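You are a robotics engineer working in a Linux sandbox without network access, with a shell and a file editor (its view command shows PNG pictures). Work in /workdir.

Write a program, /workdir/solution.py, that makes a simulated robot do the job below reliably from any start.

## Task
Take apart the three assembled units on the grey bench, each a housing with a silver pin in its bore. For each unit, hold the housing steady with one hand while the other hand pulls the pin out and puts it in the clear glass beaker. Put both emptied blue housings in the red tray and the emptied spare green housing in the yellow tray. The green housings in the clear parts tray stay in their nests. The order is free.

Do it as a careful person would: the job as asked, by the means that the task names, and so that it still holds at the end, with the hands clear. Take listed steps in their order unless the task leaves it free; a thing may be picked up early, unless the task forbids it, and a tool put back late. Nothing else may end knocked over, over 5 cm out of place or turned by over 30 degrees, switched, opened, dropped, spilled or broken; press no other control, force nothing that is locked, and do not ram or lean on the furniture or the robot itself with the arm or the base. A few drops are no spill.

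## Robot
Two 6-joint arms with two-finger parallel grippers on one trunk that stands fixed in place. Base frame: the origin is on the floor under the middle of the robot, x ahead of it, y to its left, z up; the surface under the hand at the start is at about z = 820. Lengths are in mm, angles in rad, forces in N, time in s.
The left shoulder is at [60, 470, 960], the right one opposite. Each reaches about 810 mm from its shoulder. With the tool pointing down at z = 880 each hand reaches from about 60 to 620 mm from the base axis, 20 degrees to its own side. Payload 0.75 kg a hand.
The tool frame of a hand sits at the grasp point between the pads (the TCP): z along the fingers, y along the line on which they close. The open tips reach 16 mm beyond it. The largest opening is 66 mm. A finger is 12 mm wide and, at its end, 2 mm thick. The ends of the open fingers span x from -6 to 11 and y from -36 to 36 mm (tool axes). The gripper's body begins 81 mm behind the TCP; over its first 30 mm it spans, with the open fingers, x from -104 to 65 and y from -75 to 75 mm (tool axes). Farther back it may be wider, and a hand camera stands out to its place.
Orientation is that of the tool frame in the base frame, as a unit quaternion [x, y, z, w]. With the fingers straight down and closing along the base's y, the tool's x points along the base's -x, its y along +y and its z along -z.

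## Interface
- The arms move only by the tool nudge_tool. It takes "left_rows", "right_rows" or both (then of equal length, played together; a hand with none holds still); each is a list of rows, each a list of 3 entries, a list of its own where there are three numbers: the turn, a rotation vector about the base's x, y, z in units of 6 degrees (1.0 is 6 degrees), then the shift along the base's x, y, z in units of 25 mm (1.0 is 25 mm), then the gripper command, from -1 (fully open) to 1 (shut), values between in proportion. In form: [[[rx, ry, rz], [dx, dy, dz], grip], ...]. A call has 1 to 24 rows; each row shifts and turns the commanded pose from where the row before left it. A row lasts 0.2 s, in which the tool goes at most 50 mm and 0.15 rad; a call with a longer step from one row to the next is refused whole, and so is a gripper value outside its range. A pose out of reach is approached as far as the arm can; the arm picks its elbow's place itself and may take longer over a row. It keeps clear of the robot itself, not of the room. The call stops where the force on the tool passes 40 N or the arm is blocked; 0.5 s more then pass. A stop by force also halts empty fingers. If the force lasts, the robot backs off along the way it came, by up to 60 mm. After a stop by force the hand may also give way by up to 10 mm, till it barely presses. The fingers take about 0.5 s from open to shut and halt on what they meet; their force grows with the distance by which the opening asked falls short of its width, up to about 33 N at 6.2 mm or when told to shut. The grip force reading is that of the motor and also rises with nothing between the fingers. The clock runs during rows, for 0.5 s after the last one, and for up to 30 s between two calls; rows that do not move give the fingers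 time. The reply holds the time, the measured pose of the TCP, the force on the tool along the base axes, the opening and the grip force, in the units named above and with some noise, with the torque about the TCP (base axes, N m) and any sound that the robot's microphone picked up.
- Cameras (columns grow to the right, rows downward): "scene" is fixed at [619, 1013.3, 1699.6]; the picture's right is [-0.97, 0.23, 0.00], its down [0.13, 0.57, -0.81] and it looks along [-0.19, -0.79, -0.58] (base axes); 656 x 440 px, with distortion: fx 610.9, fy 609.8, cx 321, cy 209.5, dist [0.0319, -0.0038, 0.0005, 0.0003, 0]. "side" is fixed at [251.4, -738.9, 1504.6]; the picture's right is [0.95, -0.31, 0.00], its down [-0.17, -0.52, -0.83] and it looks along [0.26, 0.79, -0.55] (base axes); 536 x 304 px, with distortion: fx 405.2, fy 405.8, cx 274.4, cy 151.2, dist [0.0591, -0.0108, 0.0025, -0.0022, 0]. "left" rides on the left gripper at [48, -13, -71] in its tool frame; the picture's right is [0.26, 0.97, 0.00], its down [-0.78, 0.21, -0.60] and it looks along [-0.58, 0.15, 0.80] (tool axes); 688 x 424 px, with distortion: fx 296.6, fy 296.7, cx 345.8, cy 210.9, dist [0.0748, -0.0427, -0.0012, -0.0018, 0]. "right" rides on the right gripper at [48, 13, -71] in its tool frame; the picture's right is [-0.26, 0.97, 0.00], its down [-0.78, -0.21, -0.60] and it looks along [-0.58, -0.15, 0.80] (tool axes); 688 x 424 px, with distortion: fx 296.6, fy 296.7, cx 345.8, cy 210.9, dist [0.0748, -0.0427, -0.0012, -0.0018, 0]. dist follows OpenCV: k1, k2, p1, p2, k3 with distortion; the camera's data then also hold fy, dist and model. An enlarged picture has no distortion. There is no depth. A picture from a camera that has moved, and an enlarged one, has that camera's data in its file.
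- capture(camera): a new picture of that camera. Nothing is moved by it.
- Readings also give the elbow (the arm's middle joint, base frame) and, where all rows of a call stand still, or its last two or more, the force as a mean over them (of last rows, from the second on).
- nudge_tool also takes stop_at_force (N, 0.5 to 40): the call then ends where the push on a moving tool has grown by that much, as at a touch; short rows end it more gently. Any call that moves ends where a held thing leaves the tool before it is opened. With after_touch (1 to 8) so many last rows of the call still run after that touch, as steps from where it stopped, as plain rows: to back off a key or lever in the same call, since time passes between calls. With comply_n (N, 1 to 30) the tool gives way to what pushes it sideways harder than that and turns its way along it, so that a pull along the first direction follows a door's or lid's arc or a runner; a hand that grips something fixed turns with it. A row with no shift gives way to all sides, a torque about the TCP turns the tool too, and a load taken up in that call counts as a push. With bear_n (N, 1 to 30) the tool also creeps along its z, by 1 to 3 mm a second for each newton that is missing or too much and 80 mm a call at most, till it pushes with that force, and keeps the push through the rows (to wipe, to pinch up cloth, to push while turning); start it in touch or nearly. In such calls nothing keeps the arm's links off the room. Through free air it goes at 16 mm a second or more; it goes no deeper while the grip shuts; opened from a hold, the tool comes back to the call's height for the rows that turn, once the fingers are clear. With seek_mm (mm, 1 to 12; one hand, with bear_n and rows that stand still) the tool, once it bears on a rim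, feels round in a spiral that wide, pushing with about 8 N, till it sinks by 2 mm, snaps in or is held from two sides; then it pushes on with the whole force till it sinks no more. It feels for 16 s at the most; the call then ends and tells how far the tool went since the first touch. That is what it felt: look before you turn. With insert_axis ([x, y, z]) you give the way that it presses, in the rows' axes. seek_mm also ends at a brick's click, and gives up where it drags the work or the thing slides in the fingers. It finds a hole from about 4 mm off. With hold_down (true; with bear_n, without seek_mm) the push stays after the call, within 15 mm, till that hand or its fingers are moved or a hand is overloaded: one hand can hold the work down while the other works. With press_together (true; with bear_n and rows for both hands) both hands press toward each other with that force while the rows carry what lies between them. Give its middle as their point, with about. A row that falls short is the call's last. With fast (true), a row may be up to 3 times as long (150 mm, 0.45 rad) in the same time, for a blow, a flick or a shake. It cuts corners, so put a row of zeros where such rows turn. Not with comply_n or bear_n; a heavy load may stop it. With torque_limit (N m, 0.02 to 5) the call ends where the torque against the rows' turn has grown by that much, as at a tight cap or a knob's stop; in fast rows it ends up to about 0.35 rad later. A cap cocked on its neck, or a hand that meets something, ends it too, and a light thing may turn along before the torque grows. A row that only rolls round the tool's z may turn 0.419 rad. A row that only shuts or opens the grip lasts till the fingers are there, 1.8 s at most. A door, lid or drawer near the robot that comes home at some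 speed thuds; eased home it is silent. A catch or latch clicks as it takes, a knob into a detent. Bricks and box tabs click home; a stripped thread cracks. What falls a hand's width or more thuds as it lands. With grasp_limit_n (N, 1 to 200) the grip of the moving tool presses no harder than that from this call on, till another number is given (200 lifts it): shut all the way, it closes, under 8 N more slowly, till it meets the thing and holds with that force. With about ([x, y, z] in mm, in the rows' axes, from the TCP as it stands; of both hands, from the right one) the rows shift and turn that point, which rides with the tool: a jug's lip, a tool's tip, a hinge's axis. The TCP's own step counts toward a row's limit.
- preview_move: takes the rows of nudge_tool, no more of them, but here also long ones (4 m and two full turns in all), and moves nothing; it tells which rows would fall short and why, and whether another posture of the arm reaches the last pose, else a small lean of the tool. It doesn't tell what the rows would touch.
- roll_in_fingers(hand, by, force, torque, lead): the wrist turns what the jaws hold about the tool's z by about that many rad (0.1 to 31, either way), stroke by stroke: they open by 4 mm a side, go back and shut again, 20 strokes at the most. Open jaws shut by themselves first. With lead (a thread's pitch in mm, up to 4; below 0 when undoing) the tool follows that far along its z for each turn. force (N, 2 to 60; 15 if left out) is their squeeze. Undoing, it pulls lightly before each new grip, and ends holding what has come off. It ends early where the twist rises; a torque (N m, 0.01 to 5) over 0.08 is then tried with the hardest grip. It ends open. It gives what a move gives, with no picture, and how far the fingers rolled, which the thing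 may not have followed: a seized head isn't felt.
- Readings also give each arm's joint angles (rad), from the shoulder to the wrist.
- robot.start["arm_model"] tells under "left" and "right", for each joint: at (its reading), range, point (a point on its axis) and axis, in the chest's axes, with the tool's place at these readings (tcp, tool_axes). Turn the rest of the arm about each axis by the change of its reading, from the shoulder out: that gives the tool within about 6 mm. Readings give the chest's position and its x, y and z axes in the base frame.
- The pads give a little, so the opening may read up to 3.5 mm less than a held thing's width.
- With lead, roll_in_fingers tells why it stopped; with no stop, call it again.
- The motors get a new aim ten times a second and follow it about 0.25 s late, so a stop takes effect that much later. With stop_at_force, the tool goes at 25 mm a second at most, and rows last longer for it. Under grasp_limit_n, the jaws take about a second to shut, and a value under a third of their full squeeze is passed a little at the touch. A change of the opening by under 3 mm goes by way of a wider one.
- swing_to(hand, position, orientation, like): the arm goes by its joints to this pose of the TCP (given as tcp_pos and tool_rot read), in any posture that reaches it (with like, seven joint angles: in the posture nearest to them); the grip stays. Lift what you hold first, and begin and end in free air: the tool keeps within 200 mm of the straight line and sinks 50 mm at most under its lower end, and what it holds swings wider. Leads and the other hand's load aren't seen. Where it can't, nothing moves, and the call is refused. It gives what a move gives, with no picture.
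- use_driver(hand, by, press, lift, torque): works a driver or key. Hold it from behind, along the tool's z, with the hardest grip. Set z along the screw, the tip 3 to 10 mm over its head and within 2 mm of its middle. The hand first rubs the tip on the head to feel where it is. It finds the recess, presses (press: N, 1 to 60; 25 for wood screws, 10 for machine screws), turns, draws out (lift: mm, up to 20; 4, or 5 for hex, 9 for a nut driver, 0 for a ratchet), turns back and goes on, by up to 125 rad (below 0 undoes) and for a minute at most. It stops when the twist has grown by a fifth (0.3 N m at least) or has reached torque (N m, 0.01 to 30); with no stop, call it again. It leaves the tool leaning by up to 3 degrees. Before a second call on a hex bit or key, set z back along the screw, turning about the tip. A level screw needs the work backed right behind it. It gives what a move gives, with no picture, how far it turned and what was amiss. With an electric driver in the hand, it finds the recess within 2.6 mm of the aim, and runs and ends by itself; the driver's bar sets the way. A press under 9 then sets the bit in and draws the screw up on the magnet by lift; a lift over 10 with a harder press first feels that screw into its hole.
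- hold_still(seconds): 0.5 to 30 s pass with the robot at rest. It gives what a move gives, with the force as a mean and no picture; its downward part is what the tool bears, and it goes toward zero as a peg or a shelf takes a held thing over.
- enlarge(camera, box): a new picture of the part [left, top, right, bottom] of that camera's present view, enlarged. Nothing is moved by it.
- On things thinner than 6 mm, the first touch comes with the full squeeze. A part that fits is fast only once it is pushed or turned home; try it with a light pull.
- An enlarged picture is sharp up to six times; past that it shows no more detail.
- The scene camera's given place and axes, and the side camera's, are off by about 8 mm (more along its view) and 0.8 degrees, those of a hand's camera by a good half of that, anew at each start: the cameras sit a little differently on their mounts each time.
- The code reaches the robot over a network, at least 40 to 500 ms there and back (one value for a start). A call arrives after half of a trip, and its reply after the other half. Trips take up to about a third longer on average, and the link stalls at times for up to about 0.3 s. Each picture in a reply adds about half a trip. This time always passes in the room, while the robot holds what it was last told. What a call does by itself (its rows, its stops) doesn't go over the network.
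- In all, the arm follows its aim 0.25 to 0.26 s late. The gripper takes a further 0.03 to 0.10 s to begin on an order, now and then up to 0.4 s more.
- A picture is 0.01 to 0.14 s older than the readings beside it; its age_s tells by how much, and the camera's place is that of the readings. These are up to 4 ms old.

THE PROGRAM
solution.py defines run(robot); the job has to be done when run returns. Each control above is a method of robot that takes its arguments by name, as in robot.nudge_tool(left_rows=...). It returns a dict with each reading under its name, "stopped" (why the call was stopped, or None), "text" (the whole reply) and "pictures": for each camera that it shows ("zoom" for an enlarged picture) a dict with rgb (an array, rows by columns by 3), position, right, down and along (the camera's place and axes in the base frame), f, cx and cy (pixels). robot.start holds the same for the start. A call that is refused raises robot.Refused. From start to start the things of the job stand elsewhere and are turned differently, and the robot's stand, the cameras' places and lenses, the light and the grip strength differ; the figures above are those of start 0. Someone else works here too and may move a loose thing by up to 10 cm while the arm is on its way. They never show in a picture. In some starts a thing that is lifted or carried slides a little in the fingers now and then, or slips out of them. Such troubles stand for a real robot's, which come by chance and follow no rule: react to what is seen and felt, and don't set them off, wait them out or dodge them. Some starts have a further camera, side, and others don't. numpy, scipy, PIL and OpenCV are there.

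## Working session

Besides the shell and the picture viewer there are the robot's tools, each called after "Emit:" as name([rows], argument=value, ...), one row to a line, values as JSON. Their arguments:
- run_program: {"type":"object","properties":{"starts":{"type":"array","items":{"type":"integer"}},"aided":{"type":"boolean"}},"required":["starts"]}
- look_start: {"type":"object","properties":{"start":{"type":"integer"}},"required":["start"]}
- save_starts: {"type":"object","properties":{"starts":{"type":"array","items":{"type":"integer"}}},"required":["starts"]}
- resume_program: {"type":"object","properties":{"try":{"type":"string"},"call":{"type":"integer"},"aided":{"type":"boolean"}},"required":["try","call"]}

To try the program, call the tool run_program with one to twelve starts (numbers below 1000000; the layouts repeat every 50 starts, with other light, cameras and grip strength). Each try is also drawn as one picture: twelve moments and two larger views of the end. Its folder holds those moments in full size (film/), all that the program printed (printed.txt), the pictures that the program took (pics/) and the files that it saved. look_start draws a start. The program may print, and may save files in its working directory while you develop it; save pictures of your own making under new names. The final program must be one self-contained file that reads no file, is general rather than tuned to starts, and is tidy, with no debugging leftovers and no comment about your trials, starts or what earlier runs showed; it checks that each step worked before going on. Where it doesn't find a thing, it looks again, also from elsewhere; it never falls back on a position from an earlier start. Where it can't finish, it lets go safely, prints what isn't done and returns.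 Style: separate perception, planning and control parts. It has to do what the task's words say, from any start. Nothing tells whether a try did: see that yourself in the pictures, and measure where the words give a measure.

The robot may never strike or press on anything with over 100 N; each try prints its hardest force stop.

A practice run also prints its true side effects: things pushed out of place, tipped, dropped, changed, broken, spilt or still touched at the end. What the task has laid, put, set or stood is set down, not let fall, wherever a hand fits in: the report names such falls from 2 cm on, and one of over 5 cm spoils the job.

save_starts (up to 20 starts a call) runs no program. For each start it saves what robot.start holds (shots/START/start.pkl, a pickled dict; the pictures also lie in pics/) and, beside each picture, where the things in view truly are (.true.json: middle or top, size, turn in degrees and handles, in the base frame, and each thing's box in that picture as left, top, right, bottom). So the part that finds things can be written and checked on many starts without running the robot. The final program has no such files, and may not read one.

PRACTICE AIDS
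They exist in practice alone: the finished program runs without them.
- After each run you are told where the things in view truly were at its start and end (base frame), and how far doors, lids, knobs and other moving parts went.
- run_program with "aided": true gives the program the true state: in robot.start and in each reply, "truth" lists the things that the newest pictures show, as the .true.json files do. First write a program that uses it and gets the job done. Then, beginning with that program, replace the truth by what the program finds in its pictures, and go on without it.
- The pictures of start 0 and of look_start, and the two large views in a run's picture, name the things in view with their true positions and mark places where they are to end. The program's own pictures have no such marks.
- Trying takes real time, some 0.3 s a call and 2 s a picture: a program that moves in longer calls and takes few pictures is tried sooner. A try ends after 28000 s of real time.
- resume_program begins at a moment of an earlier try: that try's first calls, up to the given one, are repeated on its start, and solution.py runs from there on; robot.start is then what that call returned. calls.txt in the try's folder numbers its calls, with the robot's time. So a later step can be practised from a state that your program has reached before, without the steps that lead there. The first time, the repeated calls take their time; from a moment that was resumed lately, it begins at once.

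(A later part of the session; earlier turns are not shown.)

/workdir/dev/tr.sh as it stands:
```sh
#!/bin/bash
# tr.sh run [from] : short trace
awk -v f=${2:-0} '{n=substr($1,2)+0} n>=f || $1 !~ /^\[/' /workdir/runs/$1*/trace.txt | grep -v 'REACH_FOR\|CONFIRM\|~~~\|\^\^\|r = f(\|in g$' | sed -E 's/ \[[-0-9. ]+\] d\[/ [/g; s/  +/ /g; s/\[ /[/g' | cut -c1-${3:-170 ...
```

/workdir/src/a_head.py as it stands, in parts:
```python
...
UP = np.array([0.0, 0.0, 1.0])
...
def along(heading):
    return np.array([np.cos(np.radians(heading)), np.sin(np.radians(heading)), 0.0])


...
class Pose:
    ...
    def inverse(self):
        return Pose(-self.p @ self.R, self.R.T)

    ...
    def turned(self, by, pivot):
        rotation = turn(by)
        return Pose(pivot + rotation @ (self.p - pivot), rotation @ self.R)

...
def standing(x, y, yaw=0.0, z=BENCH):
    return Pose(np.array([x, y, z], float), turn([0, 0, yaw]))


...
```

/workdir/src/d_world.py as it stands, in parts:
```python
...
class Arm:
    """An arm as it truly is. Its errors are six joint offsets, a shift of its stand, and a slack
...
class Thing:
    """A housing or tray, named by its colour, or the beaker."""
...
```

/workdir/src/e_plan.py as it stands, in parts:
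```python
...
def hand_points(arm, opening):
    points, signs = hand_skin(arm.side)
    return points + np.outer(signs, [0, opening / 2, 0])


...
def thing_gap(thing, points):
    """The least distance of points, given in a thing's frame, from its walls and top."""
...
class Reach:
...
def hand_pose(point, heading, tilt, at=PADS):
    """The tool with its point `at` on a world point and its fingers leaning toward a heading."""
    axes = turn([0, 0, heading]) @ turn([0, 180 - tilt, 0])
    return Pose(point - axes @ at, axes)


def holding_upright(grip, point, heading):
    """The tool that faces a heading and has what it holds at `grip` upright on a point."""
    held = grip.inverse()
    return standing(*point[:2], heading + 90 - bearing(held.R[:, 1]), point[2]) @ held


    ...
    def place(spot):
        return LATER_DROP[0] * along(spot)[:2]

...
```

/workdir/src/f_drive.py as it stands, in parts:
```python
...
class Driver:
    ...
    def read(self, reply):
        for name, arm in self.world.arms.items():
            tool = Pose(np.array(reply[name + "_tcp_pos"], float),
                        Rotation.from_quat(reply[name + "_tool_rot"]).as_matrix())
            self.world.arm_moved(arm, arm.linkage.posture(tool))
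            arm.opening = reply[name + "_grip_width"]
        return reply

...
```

```bash
cd /workdir; OMP_NUM_THREADS=1 timeout 500 python dev/drops.py 019 018
```

```text
/018_start0 44 l h-54 a(r12 b-66 z71 t3) => a(r17 b-65 z32 t0) [ 0. -6.]
/018_start0 105 l h-46 a(r16 b-63 z32 t0) a(r14 b176 z79 t6) => a(r16 b-52 z32 t0) a(r19 b-171 z32 t0) [-4. -1.]
/018_start0 169 l h-34 a(r16 b-52 z32 t0) a(r19 b-171 z32 t0) s(r16 b79 z84 t8) => a(r16 b-55 z32 t0) a(r18 b-171 z32 t0) s(r19 b99 z28 t0) [2. 3.]
/018_start3 49 r h61 s(r8 b60 z79 t4) => s(r12 b149 z28 t0) [2. 4.]
/018_start3 111 r h56 a(r13 b9 z75 t8) s(r12 b149 z28 t0) => a(r14 b0 z32 t0) s(r16 b166 z28 t0) [6. 1.]
/018_start3 177 l h-96 a(r16 b-94 z74 t8) a(r15 b4 z32 t0) s(r16 b166 z28 t0) => a(r19 b-111 z32 t0) a(r15 b4 z32 t0) s(r17 b163 z28 t0) [ 0. -1.]
/018_start4 66 r h54 s(r11 b41 z75 t3) => s(r5 b-22 z17 t90) [-1.  0.]
/018_start4 124 r h60 a(r14 b-159 z74 t6) s(r5 b-22 z17 t90) => a(r17 b144 z32 t0) s(r8 b-45 z16 t90) [-3.  1.]
/018_start4 196 r h81 a(r17 b-45 z82 t6) a(r16 b145 z32 t0) s(r8 b-45 z16 t90) => a(r18 b-45 z57 t5) a(r16 b145 z32 t0) s(r8 b-45 z16 t90) [ 2. -1.]
/018_start7 50 l h-35 a(r12 b0 z74 t3) => a(r17 b17 z32 t0) [1. 2.]
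/018_start7 122 l h-34 a(r17 b13 z32 t0) a(r15 b138 z77 t8) => a(r16 b11 z32 t0) a(r20 b114 z32 t0) [-2.  2.]
/018_start7 213 l h-15 a(r16 b11 z32 t0) a(r20 b114 z32 t0) s(r15 b-148 z86 t9) => a(r17 b10 z32 t0) a(r19 b111 z32 t0) s(r17 b-152 z28 t0) [-1.  0.]
/018_start8 49 r h59 s(r12 b55 z74 t3) => s(r13 b61 z28 t0) [3. 0.]
/018_start8 108 l h-70 a(r14 b-60 z70 t8) s(r13 b63 z28 t0) => a(r17 b-65 z32 t0) s(r14 b69 z28 t0) [0. 0.]
/018_start8 167 l h-54 a(r17 b-62 z32 t0) a(r14 b-163 z78 t9) s(r14 b65 z28 t0) => a(r17 b-50 z32 t0) a(r18 b177 z32 t0) s(r17 b59 z28 t0) [-6. -3.]
/018_start9 49 l h-37 a(r15 b0 z72 t3) => a(r19 b3 z32 t0) [2. 2.]
/018_start9 110 l h-36 a(r19 b3 z32 t0) a(r14 b111 z78 t8) => a(r20 b0 z32 t0) a(r16 b120 z32 t0) [0. 2.]
/018_start9 168 l h-53 a(r20 b0 z32 t0) a(r16 b120 z32 t0) s(r14 b-94 z84 t7) => a(r19 b6 z32 t0) a(r17 b118 z32 t0) s(r17 b-100 z28 t0) [-1. -3.]
019_start10 49 r h58 s(r11 b41 z73 t3) => s(r16 b68 z28 t0) [ 2. -2.]
019_start10 114 r h75 a(r17 b-45 z78 t7) s(r16 b63 z28 t0) => a(r9 b-122 z34 t37) s(r16 b72 z28 t0) [ 8. -6.]
019_start10 183 r h77 a(r12 b171 z88 t9) a(r8 b-104 z32 t49) s(r17 b73 z28 t1) => a(r13 b86 z83 t28) a(r8 b-104 z32 t48) s(r17 b73 z28 t1) [0. 0.]
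019_start11 58 r h65 s(r15 b53 z72 t3) => s(r3 b162 z28 t0) [5. 3.]
019_start11 136 r h48 a(r15 b94 z82 t9) s(r4 b146 z28 t0) => a(r20 b99 z80 t3) s(r4 b146 z28 t0) [0. 0.]
019_start11 221 r h49 a(r8 b157 z90 t50) a(r18 b137 z35 t9) s(r14 b-115 z31 t9) => a(r4 b-14 z66 t93) a(r19 b141 z33 t1) s(r14 b-120 z28 t0) [9. 1.]
019_start12 46 r h-5 s(r10 b-6 z71 t2) => s(r2 b-27 z16 t90) [-1.  0.]
019_start12 132 r h92 a(r14 b82 z71 t8) s(r4 b-34 z16 t90) => a(r18 b96 z32 t0) s(r7 b-90 z16 t90) [3. 0.]
019_start12 193 l h-75 a(r14 b-90 z68 t10) a(r18 b99 z32 t0) s(r7 b-98 z16 t90) => a(r18 b-90 z57 t4) a(r18 b99 z32 t0) s(r7 b-98 z16 t90) [0. 0.]
019_start13 43 l h-24 a(r10 b53 z78 t3) => a(r18 b-68 z32 t0) [ 3. 10.]
019_start13 115 l h-25 a(r18 b-68 z32 t0) a(r12 b166 z78 t6) => a(r19 b-65 z32 t0) a(r15 b164 z32 t0) [-1.  0.]
019_start13 181 l h-21 a(r19 b-65 z32 t0) a(r15 b164 z32 t0) s(r18 b38 z87 t8) => a(r19 b-65 z32 t0) a(r15 b164 z32 t0) s(r20 b45 z28 t0) [0. 0.]
019_start14 47 r h63 s(r12 b42 z74 t3) => s(r15 b58 z28 t0) [ 3. -2.]
019_start14 111 l h-61 a(r15 b-58 z75 t8) s(r16 b63 z28 t0) => a(r19 b-62 z32 t0) s(r17 b62 z28 t0) [ 0. -1.]
019_start14 171 l h-47 a(r19 b-62 z32 t0) a(r16 b-165 z80 t8) s(r17 b65 z28 t0) => a(r20 b-60 z32 t0) a(r18 b-167 z32 t0) s(r17 b65 z28 t0) [-1.  0.]
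019_start15 61 r h-6 s(r10 b0 z73 t3) => s(r15 b-4 z28 t0) [-1.  1.]
019_start15 123 l h-8 a(r13 b117 z80 t8) s(r15 b-4 z28 t0) => a(r18 b117 z32 t0) s(r16 b-4 z28 t0) [0. 0.]
019_start15 180 l h-60 a(r18 b117 z32 t0) a(r15 b-132 z80 t8) s(r16 b-4 z28 t0) => a(r19 b115 z32 t0) a(r19 b-137 z32 t0) s(r16 b-4 z28 t0) [-1. -1.]
019_start16 46 l h-39 a(r14 b12 z79 t2) => a(r19 b9 z32 t0) [1. 1.]
019_start16 105 l h-50 a(r19 b9 z32 t0) a(r16 b101 z79 t8) => a(r19 b9 z32 t0) a(r19 b106 z32 t0) [0. 0.]
019_start16 167 l h-55 a(r20 b9 z32 t0) a(r18 b103 z32 t0) s(r14 b-86 z81 t9) => a(r20 b9 z32 t0) a(r17 b103 z32 t0) s(r18 b-90 z28 t0) [0. 0.]
019_start17 49 r h53 s(r10 b61 z74 t3) => s(r3 b0 z17 t90) [3. 7.]
019_start17 125 l h-45 a(r12 b-66 z73 t8) => a(r15 b-90 z55 t15) [0. 0.]
019_start18 43 l h-25 a(r12 b-5 z74 t3) => a(r7 b124 z35 t32) [8. 0.]
019_start18 113 l h-23 a(r8 b113 z35 t32) a(r12 b0 z76 t8) => a(r19 b180 z32 t0) a(r14 b-36 z32 t0) [ 4. -3.]
019_start18 170 l h-46 a(r19 b-177 z32 t0) a(r14 b-39 z32 t0) s(r16 b72 z85 t8) => a(r18 b-177 z32 t0) a(r15 b-42 z32 t0) s(r19 b90 z28 t0) [1. 2.]
019_start19 43 r h58 s(r11 b45 z70 t2) => s(r17 b54 z28 t0) [ 0. -1.]
019_start19 105 l h-71 a(r15 b-58 z71 t8) s(r17 b57 z28 t0) => a(r19 b-65 z32 t0) s(r17 b54 z28 t0) [0. 0.]
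019_start19 164 r h52 a(r19 b-62 z32 t0) a(r12 b180 z77 t9) s(r17 b54 z28 t0) => a(r19 b-62 z32 t0) a(r16 b-176 z32 t0) s(r19 b54 z28 t0) [0. 0.]
019_start20 47 l h-58 a(r13 b-51 z68 t3) => a(r19 b-58 z32 t0) [2. 0.]
019_start20 107 l h-65 a(r20 b-57 z32 t0) a(r12 b180 z77 t9) => a(r19 b-55 z32 t0) a(r15 b180 z32 t0) [-5. -1.]
019_start20 172 r h82 a(r19 b-55 z32 t0) a(r15 b180 z32 t0) s(r17 b28 z84 t8) => a(r20 b-60 z32 t0) a(r15 b180 z32 t0) s(r17 b66 z28 t0) [6. 2.]
019_start21 48 l h-47 a(r12 b-42 z69 t2) => a(r6 b18 z32 t0) [ 3. -3.]
019_start21 163 l h-35 a(r8 b7 z32 t0) a(r8 b150 z90 t0) => a(r19 b-3 z32 t0) a(r12 b149 z83 t31) [-1.  0.]
019_start21 285 l h-19 a(r19 b-16 z32 t0) a(r17 b77 z32 t0) s(r14 b-155 z83 t10) => a(r19 b-18 z32 t0) a(r17 b77 z32 t0) s(r17 b-159 z28 t0) [0. 0.]
```

```bash
cd /workdir; dev/tr.sh 019_start21 60 200 | head -150
```

```text
[60] see fixed #60 red [0.8 -3.9] y-0 | yellow [-0.8 0.1] y1 | blue [-2.2 -2. ] y-0 | blue [-2.1 -2.3] y0 | green? [-2.1 -1. ] y-0 | beaker [1.3 -1.5]
[61] pins [([5.0, 3.0], True)] true [([6, 2, 32], 0)]
[61] PICK_UP blue cpu 24
[63] see right #63 yellow [-0.7 0.5] y1 | blue [-1.9 -2.2] y0
[64] go right x1 1.0 [-0.1 0.9 0.3]
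[65] see right #65 red? [1. -3.8] y-0 | yellow [-0.7 0.6] y0 | blue [-2. -2.3] y0
[69] go right x4 1.0 [0.5 0.7 0.5]
[70] opening right 27.700000000000003 -> 35.8
[71] SET_DOWN right cpu 28
[73] see right #73 red [-0. -4.1] y-0
[76] go right x2 0.6 [0.4 -0.4 0. ]
[77] opening right 48.2 -> 47.7
[77] put blue [407.2 -102.3 819.4] -> [600.2 -197.4 823.2] 31
[80] see right #80 red [-1.6 -4.1] y-0 | blue [-1. -4.2] y0
[81] TAKE_STOCK cpu 29
[82] see fixed #82 red [-0.8 -3.9] y-0 | yellow [-1.6 0.6] y0 | blue [-3.1 -1.7] y-0 | blue [-1.9 -4.2] y1 | green [-3. -0.6] y-0 | beaker [-0. -1.2]
[83] see fixed #83 red [-1.2 -4.2] y-0 | yellow [-1.7 0.1] y0 | blue [-3.5 -2. ] y-0 | blue [-2.2 -3.5] y0 | green? [-3.3 -1. ] y-0 | beaker [-0.1 -1.6]
[84] pins [([4.0, 3.0], True)] true [([6, 2, 32], 0)]
[84] TAKE_APART cpu 31
[84] HOLD right blue cpu 34
[86] see right #86 yellow [-1.9 0.4] y0 | blue [-3.5 -1.9] y-0 | green [-3.3 -0.9] y-0
[87] go right x1 2.8 [0. -1.7 -2.2]
[88] see right #88 yellow [-2. 0.6] y0 | blue [-3.5 -2. ] y-0 | green? [-3.3 -0.9] y-0
[90] go right x2 0.7 [0.7 -0.1 0.3]
[90] touch from [407.1 12.5 828.1]
[92] touch to [406.5 12.8 825.2] F [3.1, -2.3, 8.0] [-4.1, -5.1, 2.5]
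[93] opening right 39.5 -> 47.1
[93] PULL left blue cpu 36
[95] see left #95 red [-1.4 -4. ] y-0 | blue [-4.1 -2.6] y-0
[96] go left x1 2.0 [-0.7 1.3 -1.4]
[97] see left #97 red [-1.5 -3.9] y-0 | blue [-3.9 -2.2] y-0
[101] go left x4 1.4 [0.9 0.1 1.1]
[102] opening left 16.5 -> 23.7
[104] DROP left cpu 37
[106] see left #106 red? [-1.5 -3.9] y-0 | blue [-2.3 -3.3] y1
[108] see left #108 red [-1.8 -3.5] y-0 | beaker [-0.8 -1.7]
[110] go left x1 2.2 [-0.9 1.5 1.4]
[111] go left x1 0.8 [0.5 0.5 -0.4]
[113] go left x2 19.1 [1.8 -4. 18.6]
[114] SETBACK the pin meets another in the beaker
[119] opening right 66.0 -> 65.6
[122] TAKE_STOCK cpu 39
[123] see fixed #123 red [-1.9 -3.5] y-0 | yellow [-2.9 0.7] y0 | blue [-4.1 -1.9] y1 | blue [-2.7 -3.2] y1 | green [-4.1 -0.9] y-0 | beaker [-1.8 2. ]
[124] see fixed #124 red [-2. -3.6] y-0 | yellow [-2.9 0.4] y0 | blue [-4.3 -2. ] y1 | blue [-2.8 -3.1] y1 | green? [-4.1 -1.1] y-0 | beaker [-1.8 1.5]
[125] pins [([4.0, 3.0], True)] true [([6, 4, 32], 0)]
[125] DROP left cpu 40
[127] see left #127 red [-1.4 -3.6] y-0 | yellow [-2.7 0.8] y0 | blue [-2.6 -3.1] y1 | beaker [-1. 1.]
[129] see left #129 red [-1.4 -3.4] y-0 | blue [-2.7 -3.2] y1 | beaker [-0.7 1.1]
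[131] go left x1 2.7 [0.9 1.8 1.7]
[137] go left x6 3.6 [1.5 -1.7 2.9]
[139] go left x2 20.8 [2.9 -3.6 20.2]
[140] SETBACK the pin meets another in the beaker
[144] TAKE_STOCK cpu 42
[145] see fixed #145 red [-1.4 -3.4] y-0 | yellow [-2.7 1. ] y0 | blue [-3.9 -1.7] y0 | blue [-2.7 -3.3] y1 | green [-3.9 -0.8] y-0 | beaker [-0.7 1.1]
[146] see fixed #146 red [-1.5 -3.5] y-0 | yellow [-2.7 0.8] y0 | blue [-4. -1.8] y0 | blue [-2.7 -3.2] y1 | green? [-4. -1.] y-0 | beaker [-0.7 0.8]
[147] pins [([4.0, 1.0], True)] true [([7, 3, 32], 0)]
[147] DROP left cpu 44
[149] see left #149 red [-1.3 -3.4] y-0 | yellow [-2.8 1. ] y0 | blue [-2.7 -3.2] y1
[151] see left #151 red [-1.2 -3.4] y0 | blue [-2.6 -3.3] y1 | beaker [-0.5 0.8]
[153] go left x1 1.8 [0.6 1. -1.3]
[159] go left x6 4.0 [0.3 0.4 4. ]
[161] go left x2 19.7 [2.5 -2.4 19.4]
[163] opening left 29.5 -> 30.0
[167] see left #167 red [-1. -3.4] y0 | yellow? [-2.8 1.3] y1 | blue [-2.5 -3.3] y1 | beaker [0.1 -1.6]
[168] TAKE_STOCK cpu 47
[169] see fixed #169 red [-1. -3.4] y0 | yellow [-2.7 1.2] y1 | blue [-3.9 -1.6] y0 | blue [-2.5 -3.4] y1 | green [-4. -0.8] y-0 | beaker [-0.5 -1. ]
[170] see fixed #170 red [-1.1 -3.5] y-0 | yellow [-2.7 1.2] y1 | blue [-4. -1.7] y0 | blue [-2.5 -3.3] y1 | green? [-4.1 -0.8] y-0
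[171] pins [([17.0, 1.0], True), ([-14.0, 8.0], False)] true [([19, -1, 32], 0), ([-10, 6, 83], 31)]
[171] PICK_UP blue cpu 48
[173] see right #173 red [-1.3 -3.5] y-0 | yellow [-2.7 0.9] y1 | blue [-4. -1.9] y1 | green [-4. -1.] y-0
[175] go right x2 1.3 [0.8 -0.2 1. ]
[176] see right #176 red? [-1.3 -3.5] y-0 | yellow [-2.6 0.8] y1 | blue [-4.1 -2. ] y1 | green [-3.9 -1. ] y-0
[178] go right x2 1.5 [0.4 -1. -1.1]
[179] opening right 27.700000000000003 -> 35.4
[180] SET_DOWN right cpu 53
[182] see right #182 red [-1.4 -3.5] y-0 | blue [-2.6 -3.5] y1
[186] go right x2 1.3 [-0.7 1.1 -0.4]
[187] opening right 48.2 -> 48.7
[187] put blue [405.9 29.9 819.7] -> [641.4 -128.3 823.5] 86
[190] see right #190 red [-2.3 -3.6] y-0 | blue [-3.6 -2.4] y0 | blue [-3.4 -3.6] y1
[191] TAKE_STOCK cpu 55
[192] see fixed #192 red [-2.3 -3.6] y-0 | yellow [-3.2 0.6] y0 | blue [-3.5 -2.3] y0 | blue [-3.4 -3.7] y1 | green [-4.5 -1. ] y-0 | beaker [-1.8 -1.1]
[193] see fixed #193 red [-2.3 -3.6] y-0 | yellow [-3.2 0.6] y0 | blue [-3.4 -2.5] y0 | blue [-3.4 -3.6] y1 | green? [-4.6 -1. ] y-0
[194] pins [([17.0, 1.0], True), ([-14.0, 8.0], False)] true [([19, -1, 32], 0), ([-10, 6, 83], 31)]
[194] TAKE_APART cpu 56
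[194] HOLD right green cpu 58
[196] see right #196 yellow [-3.2 0.6] y0 | green [-4.6 -1. ] y-0
[197] go right x1 1.7 [0.5 1.6 -0.3]
[198] see right #198 yellow [-3.2 0.6] y0 | green [-4.6 -1. ] y-0
[200] go right x2 1.0 [-0.2 -0.2 -0.9]
[200] touch from [403.4 143.4 827.1]
[202] touch to [405.1 143.3 824.7] F [3.6, 2.1, 7.2] [10.6, 9.9, 3.6]
[203] opening right 39.5 -> 47.1
[203] PULL left green cpu 60
[205] see left #205 red [-2.3 -3.6] y-0 | yellow [-3.2 0.6] y0 | blue? [-3.4 -3.6] y1 | green [-5.7 -2.1] y-1
[206] go left x1 1.6 [0.8 0.4 -1.4]
[207] see left #207 yellow [-3. 0.6] y0 | green [-5.4 0.1] y0
[208] go left x1 0.9 [0.9 -0. -0.1]
[209] opening left 16.5 -> 23.7
[211] DROP left cpu 61
[213] see left #213 red? [-2. -3.6] y-0 | blue? [-3.2 -2.6] y0 | blue [-3.2 -3.6] y1
[215] see left #215 red [-1.9 -3.6] y-0 | blue [-3.2 -2.6] y-0 | beaker [-1.3 -1.2]
[217] go left x1 2.9 [-2. -1.7 1.1]
[223] go left x6 7.1 [2.9 -1.1 6.4]
[223] SETBACK the left hand did not get to its place
[227] opening right 66.0 -> 66.1
[230] TAKE_STOCK cpu 62
[231] see fixed #231 red [-1.9 -3.6] y-0 | yellow [-2.7 0.7] y0 | blue [-3.2 -2.6] y-0 | blue [-3.2 -3.7] y1 | green [-4.1 -0.1] y0 | beaker [-1.6 -1. ]
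[232] see fixed #232 red [-1.9 -3.5] y-0 | yellow [-2.7 0.8] y0 | blue [-3.2 -2.5] y-0 | blue [-3.1 -3.6] y1 | green [-4.5 -0.7] y0 | beaker [-0.8 -2. ]
[233] pins [([18.0, -1.0], True), ([-14.0, 8.0], False)] true [([19, -2, 32], 0), ([-14, 7, 83], 22)]
[233] DROP left cpu 64
[235] see left #235 red [-1.8 -3.5] y-0 | blue? [-3.1 -2.6] y-0 | blue [-3. -3.6] y1
[237] see left #237 red? [-1.8 -3.6] y-0 | blue [-3.1 -2.7] y-0 | beaker [-0.9 -1.8]
[244] go left x6 1.7 [-0.5 0. 1.6]
[250] go left x6 6.6 [0.1 -1.1 6.5]
[250] SETBACK the left hand did not get to its place
[253] TAKE_STOCK cpu 66
[254] see fixed #254 red [-1.8 -3.6] y-0 | yellow [-2.4 0.9] y0 | blue [-3.1 -2.7] y-0 | blue [-3. -3.8] y1 | green [-4.3 -0.6] y0 | beaker [0.8 -0.9]
[255] see fixed #255 red [-1.8 -3.5] y-0 | yellow [-2.4 0.9] y0 | blue [-3. -2.7] y-0 | blue [-2.9 -3.7] y1 | green [-4.4 -0.7] y0
[256] pins [([17.0, -1.0], True), ([-14.0, 8.0], False)] true [([20, -2, 32], 0), ([-12, 8, 83], 24)]
[256] DROP left cpu 67
[258] see left #258 red [-1.7 -3.6] y-0 | blue? [-3. -2.7] y-0 | blue [-2.9 -3.7] y1
[260] see left #260 red [-1.7 -3.6] y-0 | blue [-3. -2.7] y-0 | beaker [0.5 -1.1]
[262] go left x1 1.8 [0.1 -1.1 1.4]
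[268] go left x6 6.3 [1. -0.5 6.2]
[268] SETBACK the left hand did not get to its place
[272] TAKE_STOCK cpu 69
[273] see fixed #273 red [-1.7 -3.5] y-0 | yellow [-2.3 1. ] y0 | blue [-3. -2.7] y-0 | blue [-2.9 -3.8] y1 | green [-4.3 -0.6] y0 | beaker [-1.3 -2.1]
[274] see fixed #274 red [-1.7 -3.5] y-0 | yellow [-2.3 1. ] y0 | blue [-3. -2.7] y-0 | blue [-2.9 -3.7] y1 | green [-4.5 -0.7] y0 | beaker [-1.1 -2.2]
[275] pins [([19.0, -1.0], True), ([3.0, 20.0], True)] true [([19, -6, 32], 0), ([5, 16, 32], 0)]
[275] DROP left cpu 70
[277] see left #277 red [-1.7 -3.5] y-0 | yellow [-2.4 1.1] y0 | blue [-2.9 -2.7] y-0 | beaker [-0.8 -2.1]
[279] see left #279 red [-1.8 -3.6] y-0 | yellow? [-2.5 1.1] y0 | blue [-2.9 -2.7] y-0 | beaker [-0.9 -2. ]
[281] go left x1 1.5 [0.9 -1.1 0.6]
[283] go left x2 1.8 [1. 0.1 1.5]
[284] go left x1 1.5 [-0.6 -1.3 -0.3]
[285] opening left 29.5 -> 29.6
[289] see left #289 red [-1.8 -3.5] y-0 | yellow [-2.6 1. ] y0 | blue? [-3. -2.7] y-0 | beaker [1.9 -2.1]
[290] TAKE_STOCK cpu 73
[291] see fixed #291 red [-1.8 -3.5] y-0 | yellow [-2.5 1. ] y0 | blue [-3. -2.7] y-0 | blue [-2.8 -3.8] y1 | green [-4.6 -0.7] y0 | beaker [0.1 -1.7]
[292] see fixed #292 red [-1.8 -3.6] y-0 | yellow [-2.5 1. ] y0 | blue [-2.9 -2.7] y-0 | blue [-2.9 -3.8] y1 | green [-4.7 -0.8] y0 | beaker [-0.1 -1.9]
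[293] pins [([17.0, -4.0], True), ([1.0, 20.0], True), ([-20.0, -5.0], True)] true [([18, -6, 32], 0), ([4, 17, 32], 0), ([-16, -6, 28], 0)]
[293] PICK_UP green cpu 74
[295] see left #295 red [-1.8 -3.5] y-0 | yellow [-2.5 1.2] y0 | blue [-2.9 -2.7] y-0 | blue? [-2.8 -3.7] y1 | green [-4.7 -0.5] y0
[296] go left x1 1.4 [0.1 1. -1. ]
[297] see left #297 red [-1.7 -3.5] y-0 | yellow? [-2.5 1.3] y0 | blue? [-2.9 -2.7] y-0 | blue [-2.8 -3.7] y1 | green [-4.7 -0.4] y0
[300] go left x3 1.4 [0.8 -0.1 1.1]
[301] opening left 31.5 -> 40.3
[302] SET_DOWN left cpu 78
[304] see left #304 red? [-1.8 -3.5] y-0 | yellow [-2.6 1.2] y0
```

```bash
cd /workdir; cat > dev/t_depth.py <<'E'
import sys; sys.path.insert(0,'.')
exec(''.join(open(f'src/{n}.py').read() for n in ('a_head','b_perc','c_glass','d_world','e_plan')))
arm=Arm('left',[60,470,960]); beaker=Thing('beaker',standing(0,0,0,0))
for opening in (29.5,27):
  fingers=hand_points(arm,opening); fingers=fingers[fingers[:,2]>-60]
  for grip_depth in (9,5):
    print('opening',opening,'grip',grip_depth)
    for tilt in (0,10,20,30,36,42,52):
        grip=hand_pose((57-grip_depth)*UP,0,tilt).inverse()
        row=[]
        for r,lean in ((0,0),(12,3),(15,0),(16,8),(20,8),(20,0),(10,-8)):
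            best=99
            for spot in (0,30,60,90,180):
                foot0=r*along(spot)
                pts=holding_upright(grip,foot0,0).turned(lean*along(spot-90),foot0).place(fingers); foot=80
                while foot>4 and thing_gap(beaker,pts+(foot-1)*UP)>2.5: foot-=1
                if foot<best: best,bs=foot,spot
            row.append(f'{r},{lean}: {best}@{bs}')
        print('  tilt',tilt,' | '.join(row))
E
OMP_NUM_THREADS=1 python dev/t_depth.py; ls dev; python -c "import mujoco" 
```

```text
opening 29.5 grip 9
  tilt 0 0,0: 31@0 | 12,3: 33@180 | 15,0: 41@180 | 16,8: 32@180 | 20,8: 38@180 | 20,0: 49@180 | 10,-8: 48@180
  tilt 10 0,0: 30@0 | 12,3: 30@0 | 15,0: 42@0 | 16,8: 30@0 | 20,8: 37@0 | 20,0: 50@180 | 10,-8: 47@0
  tilt 20 0,0: 37@0 | 12,3: 32@0 | 15,0: 40@0 | 16,8: 34@0 | 20,8: 34@0 | 20,0: 51@0 | 10,-8: 46@0
  tilt 30 0,0: 40@0 | 12,3: 36@0 | 15,0: 34@0 | 16,8: 38@0 | 20,8: 38@0 | 20,0: 51@0 | 10,-8: 44@0
  tilt 36 0,0: 42@0 | 12,3: 38@0 | 15,0: 37@0 | 16,8: 41@0 | 20,8: 41@0 | 20,0: 50@0 | 10,-8: 40@0
  tilt 42 0,0: 44@0 | 12,3: 41@0 | 15,0: 39@0 | 16,8: 43@0 | 20,8: 43@0 | 20,0: 50@0 | 10,-8: 36@0
  tilt 52 0,0: 47@0 | 12,3: 45@0 | 15,0: 44@0 | 16,8: 48@0 | 20,8: 48@0 | 20,0: 48@0 | 10,-8: 41@0
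opening 29.5 grip 5
  tilt 0 0,0: 27@0 | 12,3: 29@180 | 15,0: 37@180 | 16,8: 28@0 | 20,8: 34@180 | 20,0: 45@180 | 10,-8: 44@180
  tilt 10 0,0: 26@0 | 12,3: 26@0 | 15,0: 38@0 | 16,8: 26@0 | 20,8: 33@0 | 20,0: 46@180 | 10,-8: 44@0
  tilt 20 0,0: 33@0 | 12,3: 28@0 | 15,0: 36@0 | 16,8: 30@0 | 20,8: 30@0 | 20,0: 47@0 | 10,-8: 42@0
  tilt 30 0,0: 36@0 | 12,3: 32@0 | 15,0: 30@0 | 16,8: 34@0 | 20,8: 34@0 | 20,0: 47@0 | 10,-8: 40@0
  tilt 36 0,0: 38@0 | 12,3: 34@0 | 15,0: 33@0 | 16,8: 37@0 | 20,8: 37@0 | 20,0: 46@0 | 10,-8: 39@0
  tilt 42 0,0: 40@0 | 12,3: 37@0 | 15,0: 35@0 | 16,8: 40@0 | 20,8: 40@0 | 20,0: 46@0 | 10,-8: 35@0
  tilt 52 0,0: 43@0 | 12,3: 41@0 | 15,0: 40@0 | 16,8: 44@0 | 20,8: 44@0 | 20,0: 44@0 | 10,-8: 37@0
opening 27 grip 9
  tilt 0 0,0: 25@0 | 12,3: 32@180 | 15,0: 39@180 | 16,8: 31@0 | 20,8: 37@180 | 20,0: 47@180 | 10,-8: 45@180
  tilt 10 0,0: 28@0 | 12,3: 30@0 | 15,0: 41@0 | 16,8: 30@0 | 20,8: 32@0 | 20,0: 47@0 | 10,-8: 47@0
  tilt 20 0,0: 33@0 | 12,3: 31@0 | 15,0: 36@0 | 16,8: 34@0 | 20,8: 33@0 | 20,0: 50@0 | 10,-8: 43@0
  tilt 30 0,0: 39@0 | 12,3: 36@0 | 15,0: 33@0 | 16,8: 38@0 | 20,8: 38@0 | 20,0: 49@0 | 10,-8: 40@0
  tilt 36 0,0: 42@0 | 12,3: 38@0 | 15,0: 36@0 | 16,8: 41@0 | 20,8: 41@0 | 20,0: 48@0 | 10,-8: 36@0
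  tilt 42 0,0: 44@0 | 12,3: 41@0 | 15,0: 39@0 | 16,8: 43@0 | 20,8: 43@0 | 20,0: 47@0 | 10,-8: 34@0
  tilt 52 0,0: 47@0 | 12,3: 45@0 | 15,0: 44@0 | 16,8: 48@0 | 20,8: 48@0 | 20,0: 42@0 | 10,-8: 40@0
opening 27 grip 5
  tilt 0 0,0: 21@0 | 12,3: 28@180 | 15,0: 35@180 | 16,8: 26@180 | 20,8: 28@180 | 20,0: 43@180 | 10,-8: 44@180
  tilt 10 0,0: 24@0 | 12,3: 26@0 | 15,0: 37@0 | 16,8: 26@0 | 20,8: 25@0 | 20,0: 43@0 | 10,-8: 43@0
  tilt 20 0,0: 29@0 | 12,3: 27@0 | 15,0: 32@0 | 16,8: 30@0 | 20,8: 29@0 | 20,0: 46@0 | 10,-8: 41@0
  tilt 30 0,0: 35@0 | 12,3: 32@0 | 15,0: 29@0 | 16,8: 34@0 | 20,8: 34@0 | 20,0: 45@0 | 10,-8: 37@0
  tilt 36 0,0: 38@0 | 12,3: 34@0 | 15,0: 32@0 | 16,8: 37@0 | 20,8: 37@0 | 20,0: 44@0 | 10,-8: 32@0
  tilt 42 0,0: 40@0 | 12,3: 37@0 | 15,0: 35@0 | 16,8: 40@0 | 20,8: 39@0 | 20,0: 43@0 | 10,-8: 30@0
  tilt 52 0,0: 43@0 | 12,3: 41@0 | 15,0: 40@0 | 16,8: 44@0 | 20,8: 44@0 | 20,0: 38@0 | 10,-8: 36@0
cat.py
det.py
drops.py
e1.py
e2.py
e3.py
e4.py
e5.py
e6.py
ed.py
err.py
err0.py
err2.py
err_1.pkl
f0.png
f1.png
fing.py
fr.py
gmodel.py
inn_017_start1.pkl
inn_017_start2.pkl
jo.py
kin.py
lead.pkl
lead.py
lead2.py
lead3.pkl
lead3.py
lead4.py
lead5.py
lead6.py
lib0.py
load.py
m.png
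m1.png
m2.png
m3.png
mk.sh
mos.py
moves.py
old_head.py
old_perc.py
ov.py
p0.txt
p1.txt
reobs.py
rep.py
s_blue0.png
s_blue1.png
s_green0.png
s_green1.png
shape.py
show.py
show2.py
srv0.py
srv1.py
t0.png
t1.png
t2.png
t3.png
t4.png
t5.png
t_cu.py
t_depth.py
t_fol.py
t_inn.py
t_inn2.py
t_inn3.py
t_perc.py
t_plan.py
t_rim.py
t_rim2.py
t_sur.py
t_top.py
tr.sh
tray.py
two.py
vis0.py
x_drop.py
xd.sh
```

```bash
cd /workdir; ls runs | sed 's/_.*//' | uniq -c | tr '\n' ' '; OMP_NUM_THREADS=1 timeout 500 python dev/drops.py 01[0-7] | cut -c1-170
```

```text
      1 003       1 004       1 005       1 006       1 007       1 008       2 009       2 010       1 011       1 012       1 013       1 014       1 015       4 016       6 017       6 018      12 019 Traceback (most recent call last):
  File "/workdir/dev/drops.py", line 20, in <module>
    q=log[i-2][2][m[2]+'_tool_rot']; from scipy.spatial.transform import Rotation as R; z=R.from_quat(q).as_matrix()[:,2]
      ~~~~~~~~~~~^^^^^^^^^^^^^^^^^^
KeyError: 'left_tool_rot'
```

```bash
cd /workdir; cat dev/x_drop.py dev/xd.sh; for r in 016 017; do OMP_NUM_THREADS=1 timeout 500 python dev/drops.py $r | cut -c1-170; done; ls runs/019_start17 runs/019_start17/film; head -c 1500 runs/019_start17/calls.txt
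```

```text
def run(robot):
    def tr(r,name): return [t for t in r['truth'] if t['name']==name]
    def state(r):
        b=np.array(tr(r,'lab beaker')[0]['centre'],float)
        p=min(tr(r,'aluminium pin'),key=lambda t:length(np.array(t['centre'])-b)); return np.array(p['centre'])-[b[0],b[1],820],p['tilt'],b
    def mv(d,g=1.0,rv=(0,0,0),n=1): return robot.nudge_tool(left_rows=[[(np.array(rv)/6/n).tolist(),(np.array(d)/25/n).tolist(),g]]*n)
    out=along(TARGET[0]); lean=TARGET[2]; r=mv([0,0,12]); r=mv([0,0,0],rv=np.cross(out,UP)*lean,n=3)
    goal=out*(TARGET[1]-28.5*np.sin(np.radians(lean)))+UP*(28.5+OPEN)
    for k in range(9):
        p,t,b=state(r); d=goal-p
        if np.abs(d).max()<1.1: break
        r=mv(d)
    print('before',state(r),goal.round(1))
    r=mv([0,0,0],1-2*29.5/66); print('after',state(r))
cd /workdir; (cat src/a_head.py; echo "TARGET=($1,$2,$3); OPEN=${4:-29.5}"; cat dev/x_drop.py) > solution.py
/016_start0 46 l h-28 a(r14 b-4 z73 t8) => a(r16 b0 z32 t0) [ 7. -2.]
/016_start1 45 l h-24 a(r12 b-5 z73 t8) => a(r17 b-10 z32 t0) [ 7. -1.]
/016_start1 111 l h-35 a(r17 b-10 z32 t0) a(r14 b126 z78 t9) => a(r15 b-11 z32 t0) a(r15 b118 z32 t0) [-3.  4.]
/016_start2 46 l h-27 a(r13 b4 z74 t8) => a(r16 b-11 z32 t0) [5. 0.]
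/016_start2 110 l h-36 a(r16 b-11 z32 t0) a(r13 b119 z75 t8) => a(r16 b-14 z32 t0) a(r18 b124 z32 t0) [0. 1.]
/016_start3 46 l h-11 a(r13 b-4 z71 t9) => a(r14 b-12 z32 t0) [ 6. -1.]
/016_start3 117 l h-58 a(r20 b-37 z33 t1) a(r12 b125 z84 t26) => a(r20 b-45 z32 t0) a(r11 b158 z84 t30) [-23.  25.]
/016_start3 180 r h51 a(r20 b-49 z32 t0) a(r13 b167 z32 t0) s(r18 b-109 z86 t6) => a(r20 b-49 z32 t0) a(r13 b167 z32 t0) s(r21 b-113 z85 t3) [0. 0.]
/017_start0 48 l h-55 a(r13 b-63 z70 t7) => a(r16 b-63 z32 t0) [ 1. -6.]
/017_start0 113 l h-47 a(r16 b-63 z32 t0) a(r14 b-176 z78 t8) => a(r16 b-63 z32 t0) a(r20 b177 z32 t0) [-1.  0.]
/017_start1 50 l h-53 a(r11 b-68 z71 t8) => a(r1 b135 z30 t58) [ 6. -8.]
/017_start1 119 l h-45 a(r1 b135 z30 t58) a(r17 b-173 z80 t7) => a(r1 b135 z30 t58) a(r1 b-90 z58 t62) [0. 0.]
/017_start1 241 l h-12 a(r1 b135 z27 t65) a(r3 b162 z55 t66) s(r19 b-6 z88 t4) => a(r1 b180 z27 t65) a(r2 b153 z55 t66) s(r19 b-6 z90 t4) [0. 0.]
/017_start2 62 l h-62 a(r13 b-61 z72 t8) => a(r16 b-75 z32 t0) [ 5. -9.]
/017_start2 137 l h-20 a(r16 b-75 z32 t0) a(r15 b169 z80 t8) => a(r16 b-63 z32 t0) a(r19 b174 z32 t0) [-6.  1.]
/017_start2 209 l h-45 a(r16 b-63 z32 t0) a(r19 b174 z32 t0) s(r16 b72 z82 t8) => a(r16 b-68 z32 t0) a(r19 b177 z32 t0) s(r18 b61 z28 t0) [3. 5.]
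/017_start4 115 l h-60 a(r12 b114 z67 t3) => a(r16 b117 z32 t0) [0. 1.]
/017_start5 44 r h53 s(r13 b58 z73 t8) => s(r0 b0 z17 t90) [3. 7.]
/017_start5 134 r h59 a(r15 b-164 z76 t8) s(r1 b90 z17 t90) => a(r15 b-164 z55 t12) s(r4 b-27 z16 t90) [-2.  1.]
/017_start5 262 l h-25 a(r15 b-42 z77 t10) a(r14 b-163 z55 t12) s(r5 b-11 z16 t90) => a(r20 b-37 z57 t1) a(r14 b-168 z55 t11) s(r4 b-14 z16 t90) [0. 0.]
/017_start6 67 r h56 a(r12 b55 z70 t8) => a(r14 b56 z32 t0) [4. 4.]
/017_start6 158 l h-55 a(r14 b60 z32 t0) s(r16 b-60 z82 t8) => a(r14 b73 z32 t0) s(r15 b-62 z31 t33) [ 3. -1.]
/017_start6 279 l h-9 a(r14 b-155 z77 t4) a(r14 b73 z32 t0) s(r15 b-62 z31 t33) => a(r18 b164 z32 t0) a(r16 b68 z32 t0) s(r20 b-90 z28 t0) [0. 0.]
runs/019_start17:
calls.txt
film
film.png
log.pkl
pics
printed.txt
solution.py
trace.txt

runs/019_start17/film:
00_0s.png
01_24s.png
02_52s.png
03_87s.png
04_107s.png
05_129s.png
06_159s.png
07_201s.png
08_249s.png
09_339s.png
10_397s.png
11_449s.png
1 4.2 s nudge_tool
2 6.0 s nudge_tool
3 6.0 s capture
4 8.3 s nudge_tool
5 8.4 s capture
6 12.0 s nudge_tool
7 12.0 s capture
8 15.7 s nudge_tool
9 18.3 s nudge_tool
10 18.4 s capture
11 20.7 s nudge_tool
12 20.8 s capture
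13 24.3 s nudge_tool
14 24.3 s capture
15 28.2 s nudge_tool
16 28.2 s capture
17 29.4 s capture
18 37.4 s enlarge
19 46.5 s nudge_tool
20 46.5 s capture
21 48.8 s nudge_tool
22 48.8 s capture
23 50.7 s nudge_tool
24 51.6 s nudge_tool
25 52.4 s nudge_tool
26 53.9 s nudge_tool
27 57.9 s nudge_tool
28 58.0 s capture
29 60.5 s nudge_tool
30 60.5 s capture
31 62.5 s nudge_tool
32 63.3 s nudge_tool
33 64.0 s nudge_tool
34 65.4 s nudge_tool
35 67.4 s nudge_tool
36 69.0 s nudge_tool
37 73.5 s nudge_tool
38 73.5 s capture
39 75.6 s nudge_tool
40 75.7 s capture
41 77.8 s nudge_tool
42 79.6 s nudge_tool
43 81.3 s nudge_tool
44 82.1 s nudge_tool
45 82.9 s nudge_tool
46 83.6 s nudge_tool
47 84.8 s nudge_tool
48 85.6 s nudge_tool
49 86.8 s nudge_tool
50 87.7 s nudge_tool
51 89.1 s nudge_tool
52 89.8 s nudge_tool
53 92.0 s nudge_tool
54 92.1 s capture
55 97.1 s nudge_tool
56 98.1 s nudge_tool
57 99.5 s nudge_tool
58 101.2 s nudge_tool
59 101.3 s capture
60 106.9 s nudge_tool
61 107.0 s capture
62 107.7 s capture
63 108.2 s enlarge
64 114.4 s nudge_tool
65 114.4 s capture
66 116.6 s nudge_tool
67 116.7 s capture
68 119.2 s nudge_tool
69 122.0 s nudge_tool
70 122.1 s capture
71 122.7 s capture
72 123.4 s enlarge
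73 129.0 s nudge_tool
74 129.1 s capture
75 131.4 s nudge_tool
```

```bash
cd /workdir; cat dev/show2.py dev/t_cu.py; for s in 10 11 17 21; do grep -h "pins\|opening.*29.5" runs/019_start$s/trace.txt | cut -c1-150; echo; done
```

```text
exec(open('/workdir/dev/rep.py').read())
# show2.py cols scale run:idx ...
ims=[]; cache={}
for a in sys.argv[3:]:
    r,idx=a.split(':')
    start,log,snap=load(r); START[0]=start
    for i in map(int,idx.split(',')):
        if i in snap:
            w,v=restore(start,log,snap,i); w.observe(v); ims.append(overlay(w,v))
        elif log[i-1][0] in('capture','enlarge'):
            im=pic(log[i-1][2])['rgb'][...,::-1].copy(); cv2.putText(im,str(i),(3,14),0,0.5,(0,255,255),1); ims.append(im)
mosaic(ims,int(sys.argv[1]),sc=float(sys.argv[2]))
exec(open('/workdir/dev/rep.py').read())
ims=[]
for a in sys.argv[1:]:
    r,idx=a.split(':'); start,log,snap=load(r); START[0]=start
    for i in map(int,idx.split(',')):
        im=pic(log[i-1][2])['rgb'][...,::-1].copy(); h,w=im.shape[:2]; im=cv2.resize(im[h//8:-h//8,w//2-h*3//10:w//2+h*3//10],(250,312),interpolation=cv2.INTER_AREA); cv2.putText(im,r[4:]+' '+str(i),(3,14),0,0.5,(0,255,255),1); ims.append(im)
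mosaic(ims,6)
[49]   opening right 29.5 -> 29.8
[62]   pins [([7.0, 17.0], True)] true [([6, 15, 28], 0)]
[82]   pins [([7.0, 18.0], True)] true [([6, 15, 28], 0)]
[114]   opening right 29.5 -> 29.8
[127]   pins [([7.0, 18.0], True), ([6.0, -15.0], True)] true [([-5, -8, 34], 37), ([5, 15, 28], 0)]
[155]   pins [([7.0, 18.0], True), ([6.0, -15.0], True)] true [([-5, -8, 34], 37), ([5, 15, 28], 0)]
[183]   opening right 29.5 -> 30.0
[196]   pins [([6.0, 20.0], True), ([6.0, -15.0], False), ([-16.0, 3.0], False)] true [([1, 13, 83], 28), ([-2, -8, 32], 48), ([5, 16, 28], 1)]
[216]   pins [([6.0, 20.0], True), ([6.0, -15.0], False), ([-16.0, 3.0], False)] true [([1, 13, 83], 28), ([-2, -8, 32], 48), ([5, 16, 28], 1)]

[58]   opening right 29.5 -> 29.8
[67]   pins [([-4.0, -6.0], True)] true [([-3, 1, 28], 0)]
[88]   pins [([-4.0, -7.0], True)] true [([-3, 1, 28], 0)]
[126]   pins [([-5.0, -7.0], True)] true [([-3, 2, 28], 0)]
[136]   opening right 29.5 -> 29.9
[144]   pins [([-6.0, -6.0], True), ([-5.0, 15.0], False)] true [([-3, 20, 80], 3), ([-3, 2, 28], 0)]
[167]   pins [([-6.0, -6.0], True), ([-5.0, 15.0], False)] true [([-3, 20, 80], 3), ([-3, 2, 28], 0)]
[212]   pins [([-9.0, -21.0], True), ([9.0, 6.0], True)] true [([-17, 11, 79], 9), ([-9, -14, 28], 0)]
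[221]   opening right 29.5 -> 29.8
[229]   pins [([-11.0, -18.0], True), ([10.0, 6.0], True), ([-17.0, 9.0], True)] true [([4, -1, 66], 93), ([-15, 12, 33], 1)]
[248]   pins [([-11.0, -18.0], True), ([10.0, 6.0], True), ([-17.0, 9.0], True)] true [([4, -1, 66], 93), ([-15, 12, 33], 1)]

[49]   opening right 29.5 -> 29.8
[63]   pins [([5.0, 8.0], False)] true []
[72]   pins [([5.0, 8.0], False)] true []
[99]   pins [([5.0, 8.0], False)] true []
[125]   opening left 29.5 -> 29.4
[139]   pins [([16.0, 4.0], True), ([-14.0, -1.0], True)] true [([0, -15, 55], 15)]
[166]   pins [([-18.0, 7.0], True), ([-14.0, -1.0], False)] true [([0, -15, 55], 15)]
[206]   pins [([-18.0, 7.0], False), ([-20.0, 2.0], True)] true [([-6, -13, 55], 14)]
[225]   pins [([-18.0, 7.0], False), ([-22.0, 2.0], True)] true [([-9, -12, 54], 14)]
[244]   pins [([-18.0, 7.0], False), ([-22.0, 3.0], True)] true [([-10, -10, 54], 14)]
[263]   pins [([-18.0, 7.0], False), ([-22.0, 3.0], True)] true [([-10, -10, 54], 14)]
[282]   pins [([-18.0, 7.0], False), ([-22.0, 4.0], True)] true [([-11, -9, 54], 14)]

[48]   opening left 29.5 -> 29.9
[61]   pins [([5.0, 3.0], True)] true [([6, 2, 32], 0)]
[84]   pins [([4.0, 3.0], True)] true [([6, 2, 32], 0)]
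[125]   pins [([4.0, 3.0], True)] true [([6, 4, 32], 0)]
[147]   pins [([4.0, 1.0], True)] true [([7, 3, 32], 0)]
[163]   opening left 29.5 -> 30.0
[171]   pins [([17.0, 1.0], True), ([-14.0, 8.0], False)] true [([19, -1, 32], 0), ([-10, 6, 83], 31)]
[194]   pins [([17.0, 1.0], True), ([-14.0, 8.0], False)] true [([19, -1, 32], 0), ([-10, 6, 83], 31)]
[233]   pins [([18.0, -1.0], True), ([-14.0, 8.0], False)] true [([19, -2, 32], 0), ([-14, 7, 83], 22)]
[256]   pins [([17.0, -1.0], True), ([-14.0, 8.0], False)] true [([20, -2, 32], 0), ([-12, 8, 83], 24)]
[275]   pins [([19.0, -1.0], True), ([3.0, 20.0], True)] true [([19, -6, 32], 0), ([5, 16, 32], 0)]
[285]   opening left 29.5 -> 29.6
[293]   pins [([17.0, -4.0], True), ([1.0, 20.0], True), ([-20.0, -5.0], True)] true [([18, -6, 32], 0), ([4, 17, 32], 0), ([-16, -6, 28], 0)]
[319]   pins [([17.0, -3.0], True), ([2.0, 20.0], True), ([-19.0, -5.0], True)] true [([18, -6, 32], 0), ([4, 17, 32], 0), ([-16, -6, 28], 0)]
```

```bash
cd /workdir; cat dev/rep.py; OMP_NUM_THREADS=1 python dev/t_cu.py 019_start10:62,127,196 019_start11:67,144,229 019_start17:63,139,206 019_start21:61,171,293
```

```text
"""replay helpers: exec this after load"""
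import glob,pickle,json,sys,time,os
exec(''.join(open(f).read() for f in sorted(glob.glob('/workdir/src/[a-z]_*.py'))))
VERBOSE=True
def load(run):
    d=glob.glob(f'/workdir/runs/{run}*')[0] if not os.path.isdir(run) else run
    r=pickle.load(open(d+'/log.pkl','rb'))
    return (list(r)+[{}])[:3]
def pic(e):
    (k,p),=e['pictures'].items()
    return dict(p,rgb=cv2.imdecode(p['rgb'],1))
class Replay:
    """returns the logged replies in order; extra or missing moves are skipped over"""
    class Refused(Exception): pass
    def __init__(s,start,log): s.start=start; s.log=log; s.i=0
    def __getattr__(s,name):
        def call(**kw):
            if name in('capture','enlarge'):
                while s.log[s.i][0] not in('capture','enlarge'): s.i+=1
            elif s.i>=len(s.log) or s.log[s.i][0]!=name: return dict(s.log[s.i-1][2],stopped=None,pictures={})
            n,k,e=s.log[s.i]; s.i+=1
            return dict(e,pictures={k:dict(p,rgb=cv2.imdecode(p['rgb'],1)) for k,p in e['pictures'].items()})
        return call
def nominal(c):
    S=START[0]; return Pose(np.array(S[c+'_tcp_pos']),Rotation.from_quat(S[c+'_tool_rot']).as_matrix()).inverse()@View(S['pictures'][c],None).stated
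START=[None]
def restore(start,log,snap,index):
    START[0]=start
    S=snap[index]; w=World(start)
    for kind,p,R,err,wp,car,slot in S['things']:
        t=w.add(kind,Pose(p,R)); t.errors=err.copy(); t.with_pin=wp; t.carried=car; w.estimator.slots[t]=slot
    for n,(err,mp,mR,post,op) in S['arms'].items():
        a=w.arms[n]; a.errors=err.copy(); a.mount=Pose(mp,mR); a.posture=post; a.opening=op
    for n,e in S['cams'].items(): w.cameras[n].errors=e.copy()
    w.estimator.covariance=S['cov'].copy(); w.row=S['row']
    LOG[:]=log[:index]
    w.dropped=[DroppedPin(*p) for p in S.get('dropped',[])]
    for n,(col,p,R,k) in S.get('loads',{}).items(): w.arms[n].load=Load(col,Pose(p,R),None if k is None else w.things[k])
    if 'loads' not in S:
        for a in w.arms.values():
            if 22<a.opening<25: a.load=Load('blue',hand_pose(48*UP,0,44).inverse())
    return w,view_at(w,log,index)
def view_at(w,log,index):
    name,kw,e=log[index-1]; c=kw['camera']
    if c in SIDES:
        a=w.arms[c]; v=View(pic(e),a); v.posture=a.linkage.posture(v.stated@nominal(c).inverse()); a.hide_fingers(v)
    else: v=View(pic(e),w.cameras[c])
    v.index=index; return v
def canvas(v,k=1): return cv2.resize(np.clip(v.image,0,255).astype(np.uint8)[...,::-1],None,fx=k,fy=k,interpolation=cv2.INTER_CUBIC).copy()
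def poly(im,px,col,k=1,hull=True):
    px=px[(px>-3000).all(1)]
    if len(px)<3: return
    q=(((px+.5)*k-.5)*16).astype(np.int32)
    cv2.polylines(im,[cv2.convexHull(q) if hull else q],True,col,1,cv2.LINE_AA,4)
def overlay(w,v,k=1,im=None):
    im=canvas(v,k) if im is None else im
    cs,_=cv2.findContours(v.hidden.astype(np.uint8),cv2.RETR_LIST,cv2.CHAIN_APPROX_SIMPLE); cv2.drawContours(im,[(c*k).astype(np.int32) for c in cs],-1,(255,200,0),1)
    for t in w.things:
        col=(255,0,255) if t.seen_in is v else (255,255,255)
        parts=[RIM,circle(BEAKER_RING,BEAKER_FLOOR)] if t.kind=='beaker' else SOLIDS[t.kind]+([PIN_SOLID[t.kind]] if t.with_pin else [])
        for part in parts: poly(im,v.pixels(t.pose.place(part)),col,k)
    cv2.putText(im,str(v.index),(3,14),0,0.5,(0,255,255),1)
    return im
def mosaic(ims,n,out='/workdir/dev/m.png',sc=1):
    ims=[cv2.resize(i,None,fx=sc,fy=sc,interpolation=cv2.INTER_AREA) for i in ims]
    h=max(i.shape[0] for i in ims); w=max(i.shape[1] for i in ims)
    M=np.zeros((h*((len(ims)+n-1)//n),w*n,3),np.uint8)
    for k,i in enumerate(ims): M[k//n*h:k//n*h+i.shape[0],k%n*w:k%n*w+i.shape[1]]=i
    cv2.imwrite(out,M)
```

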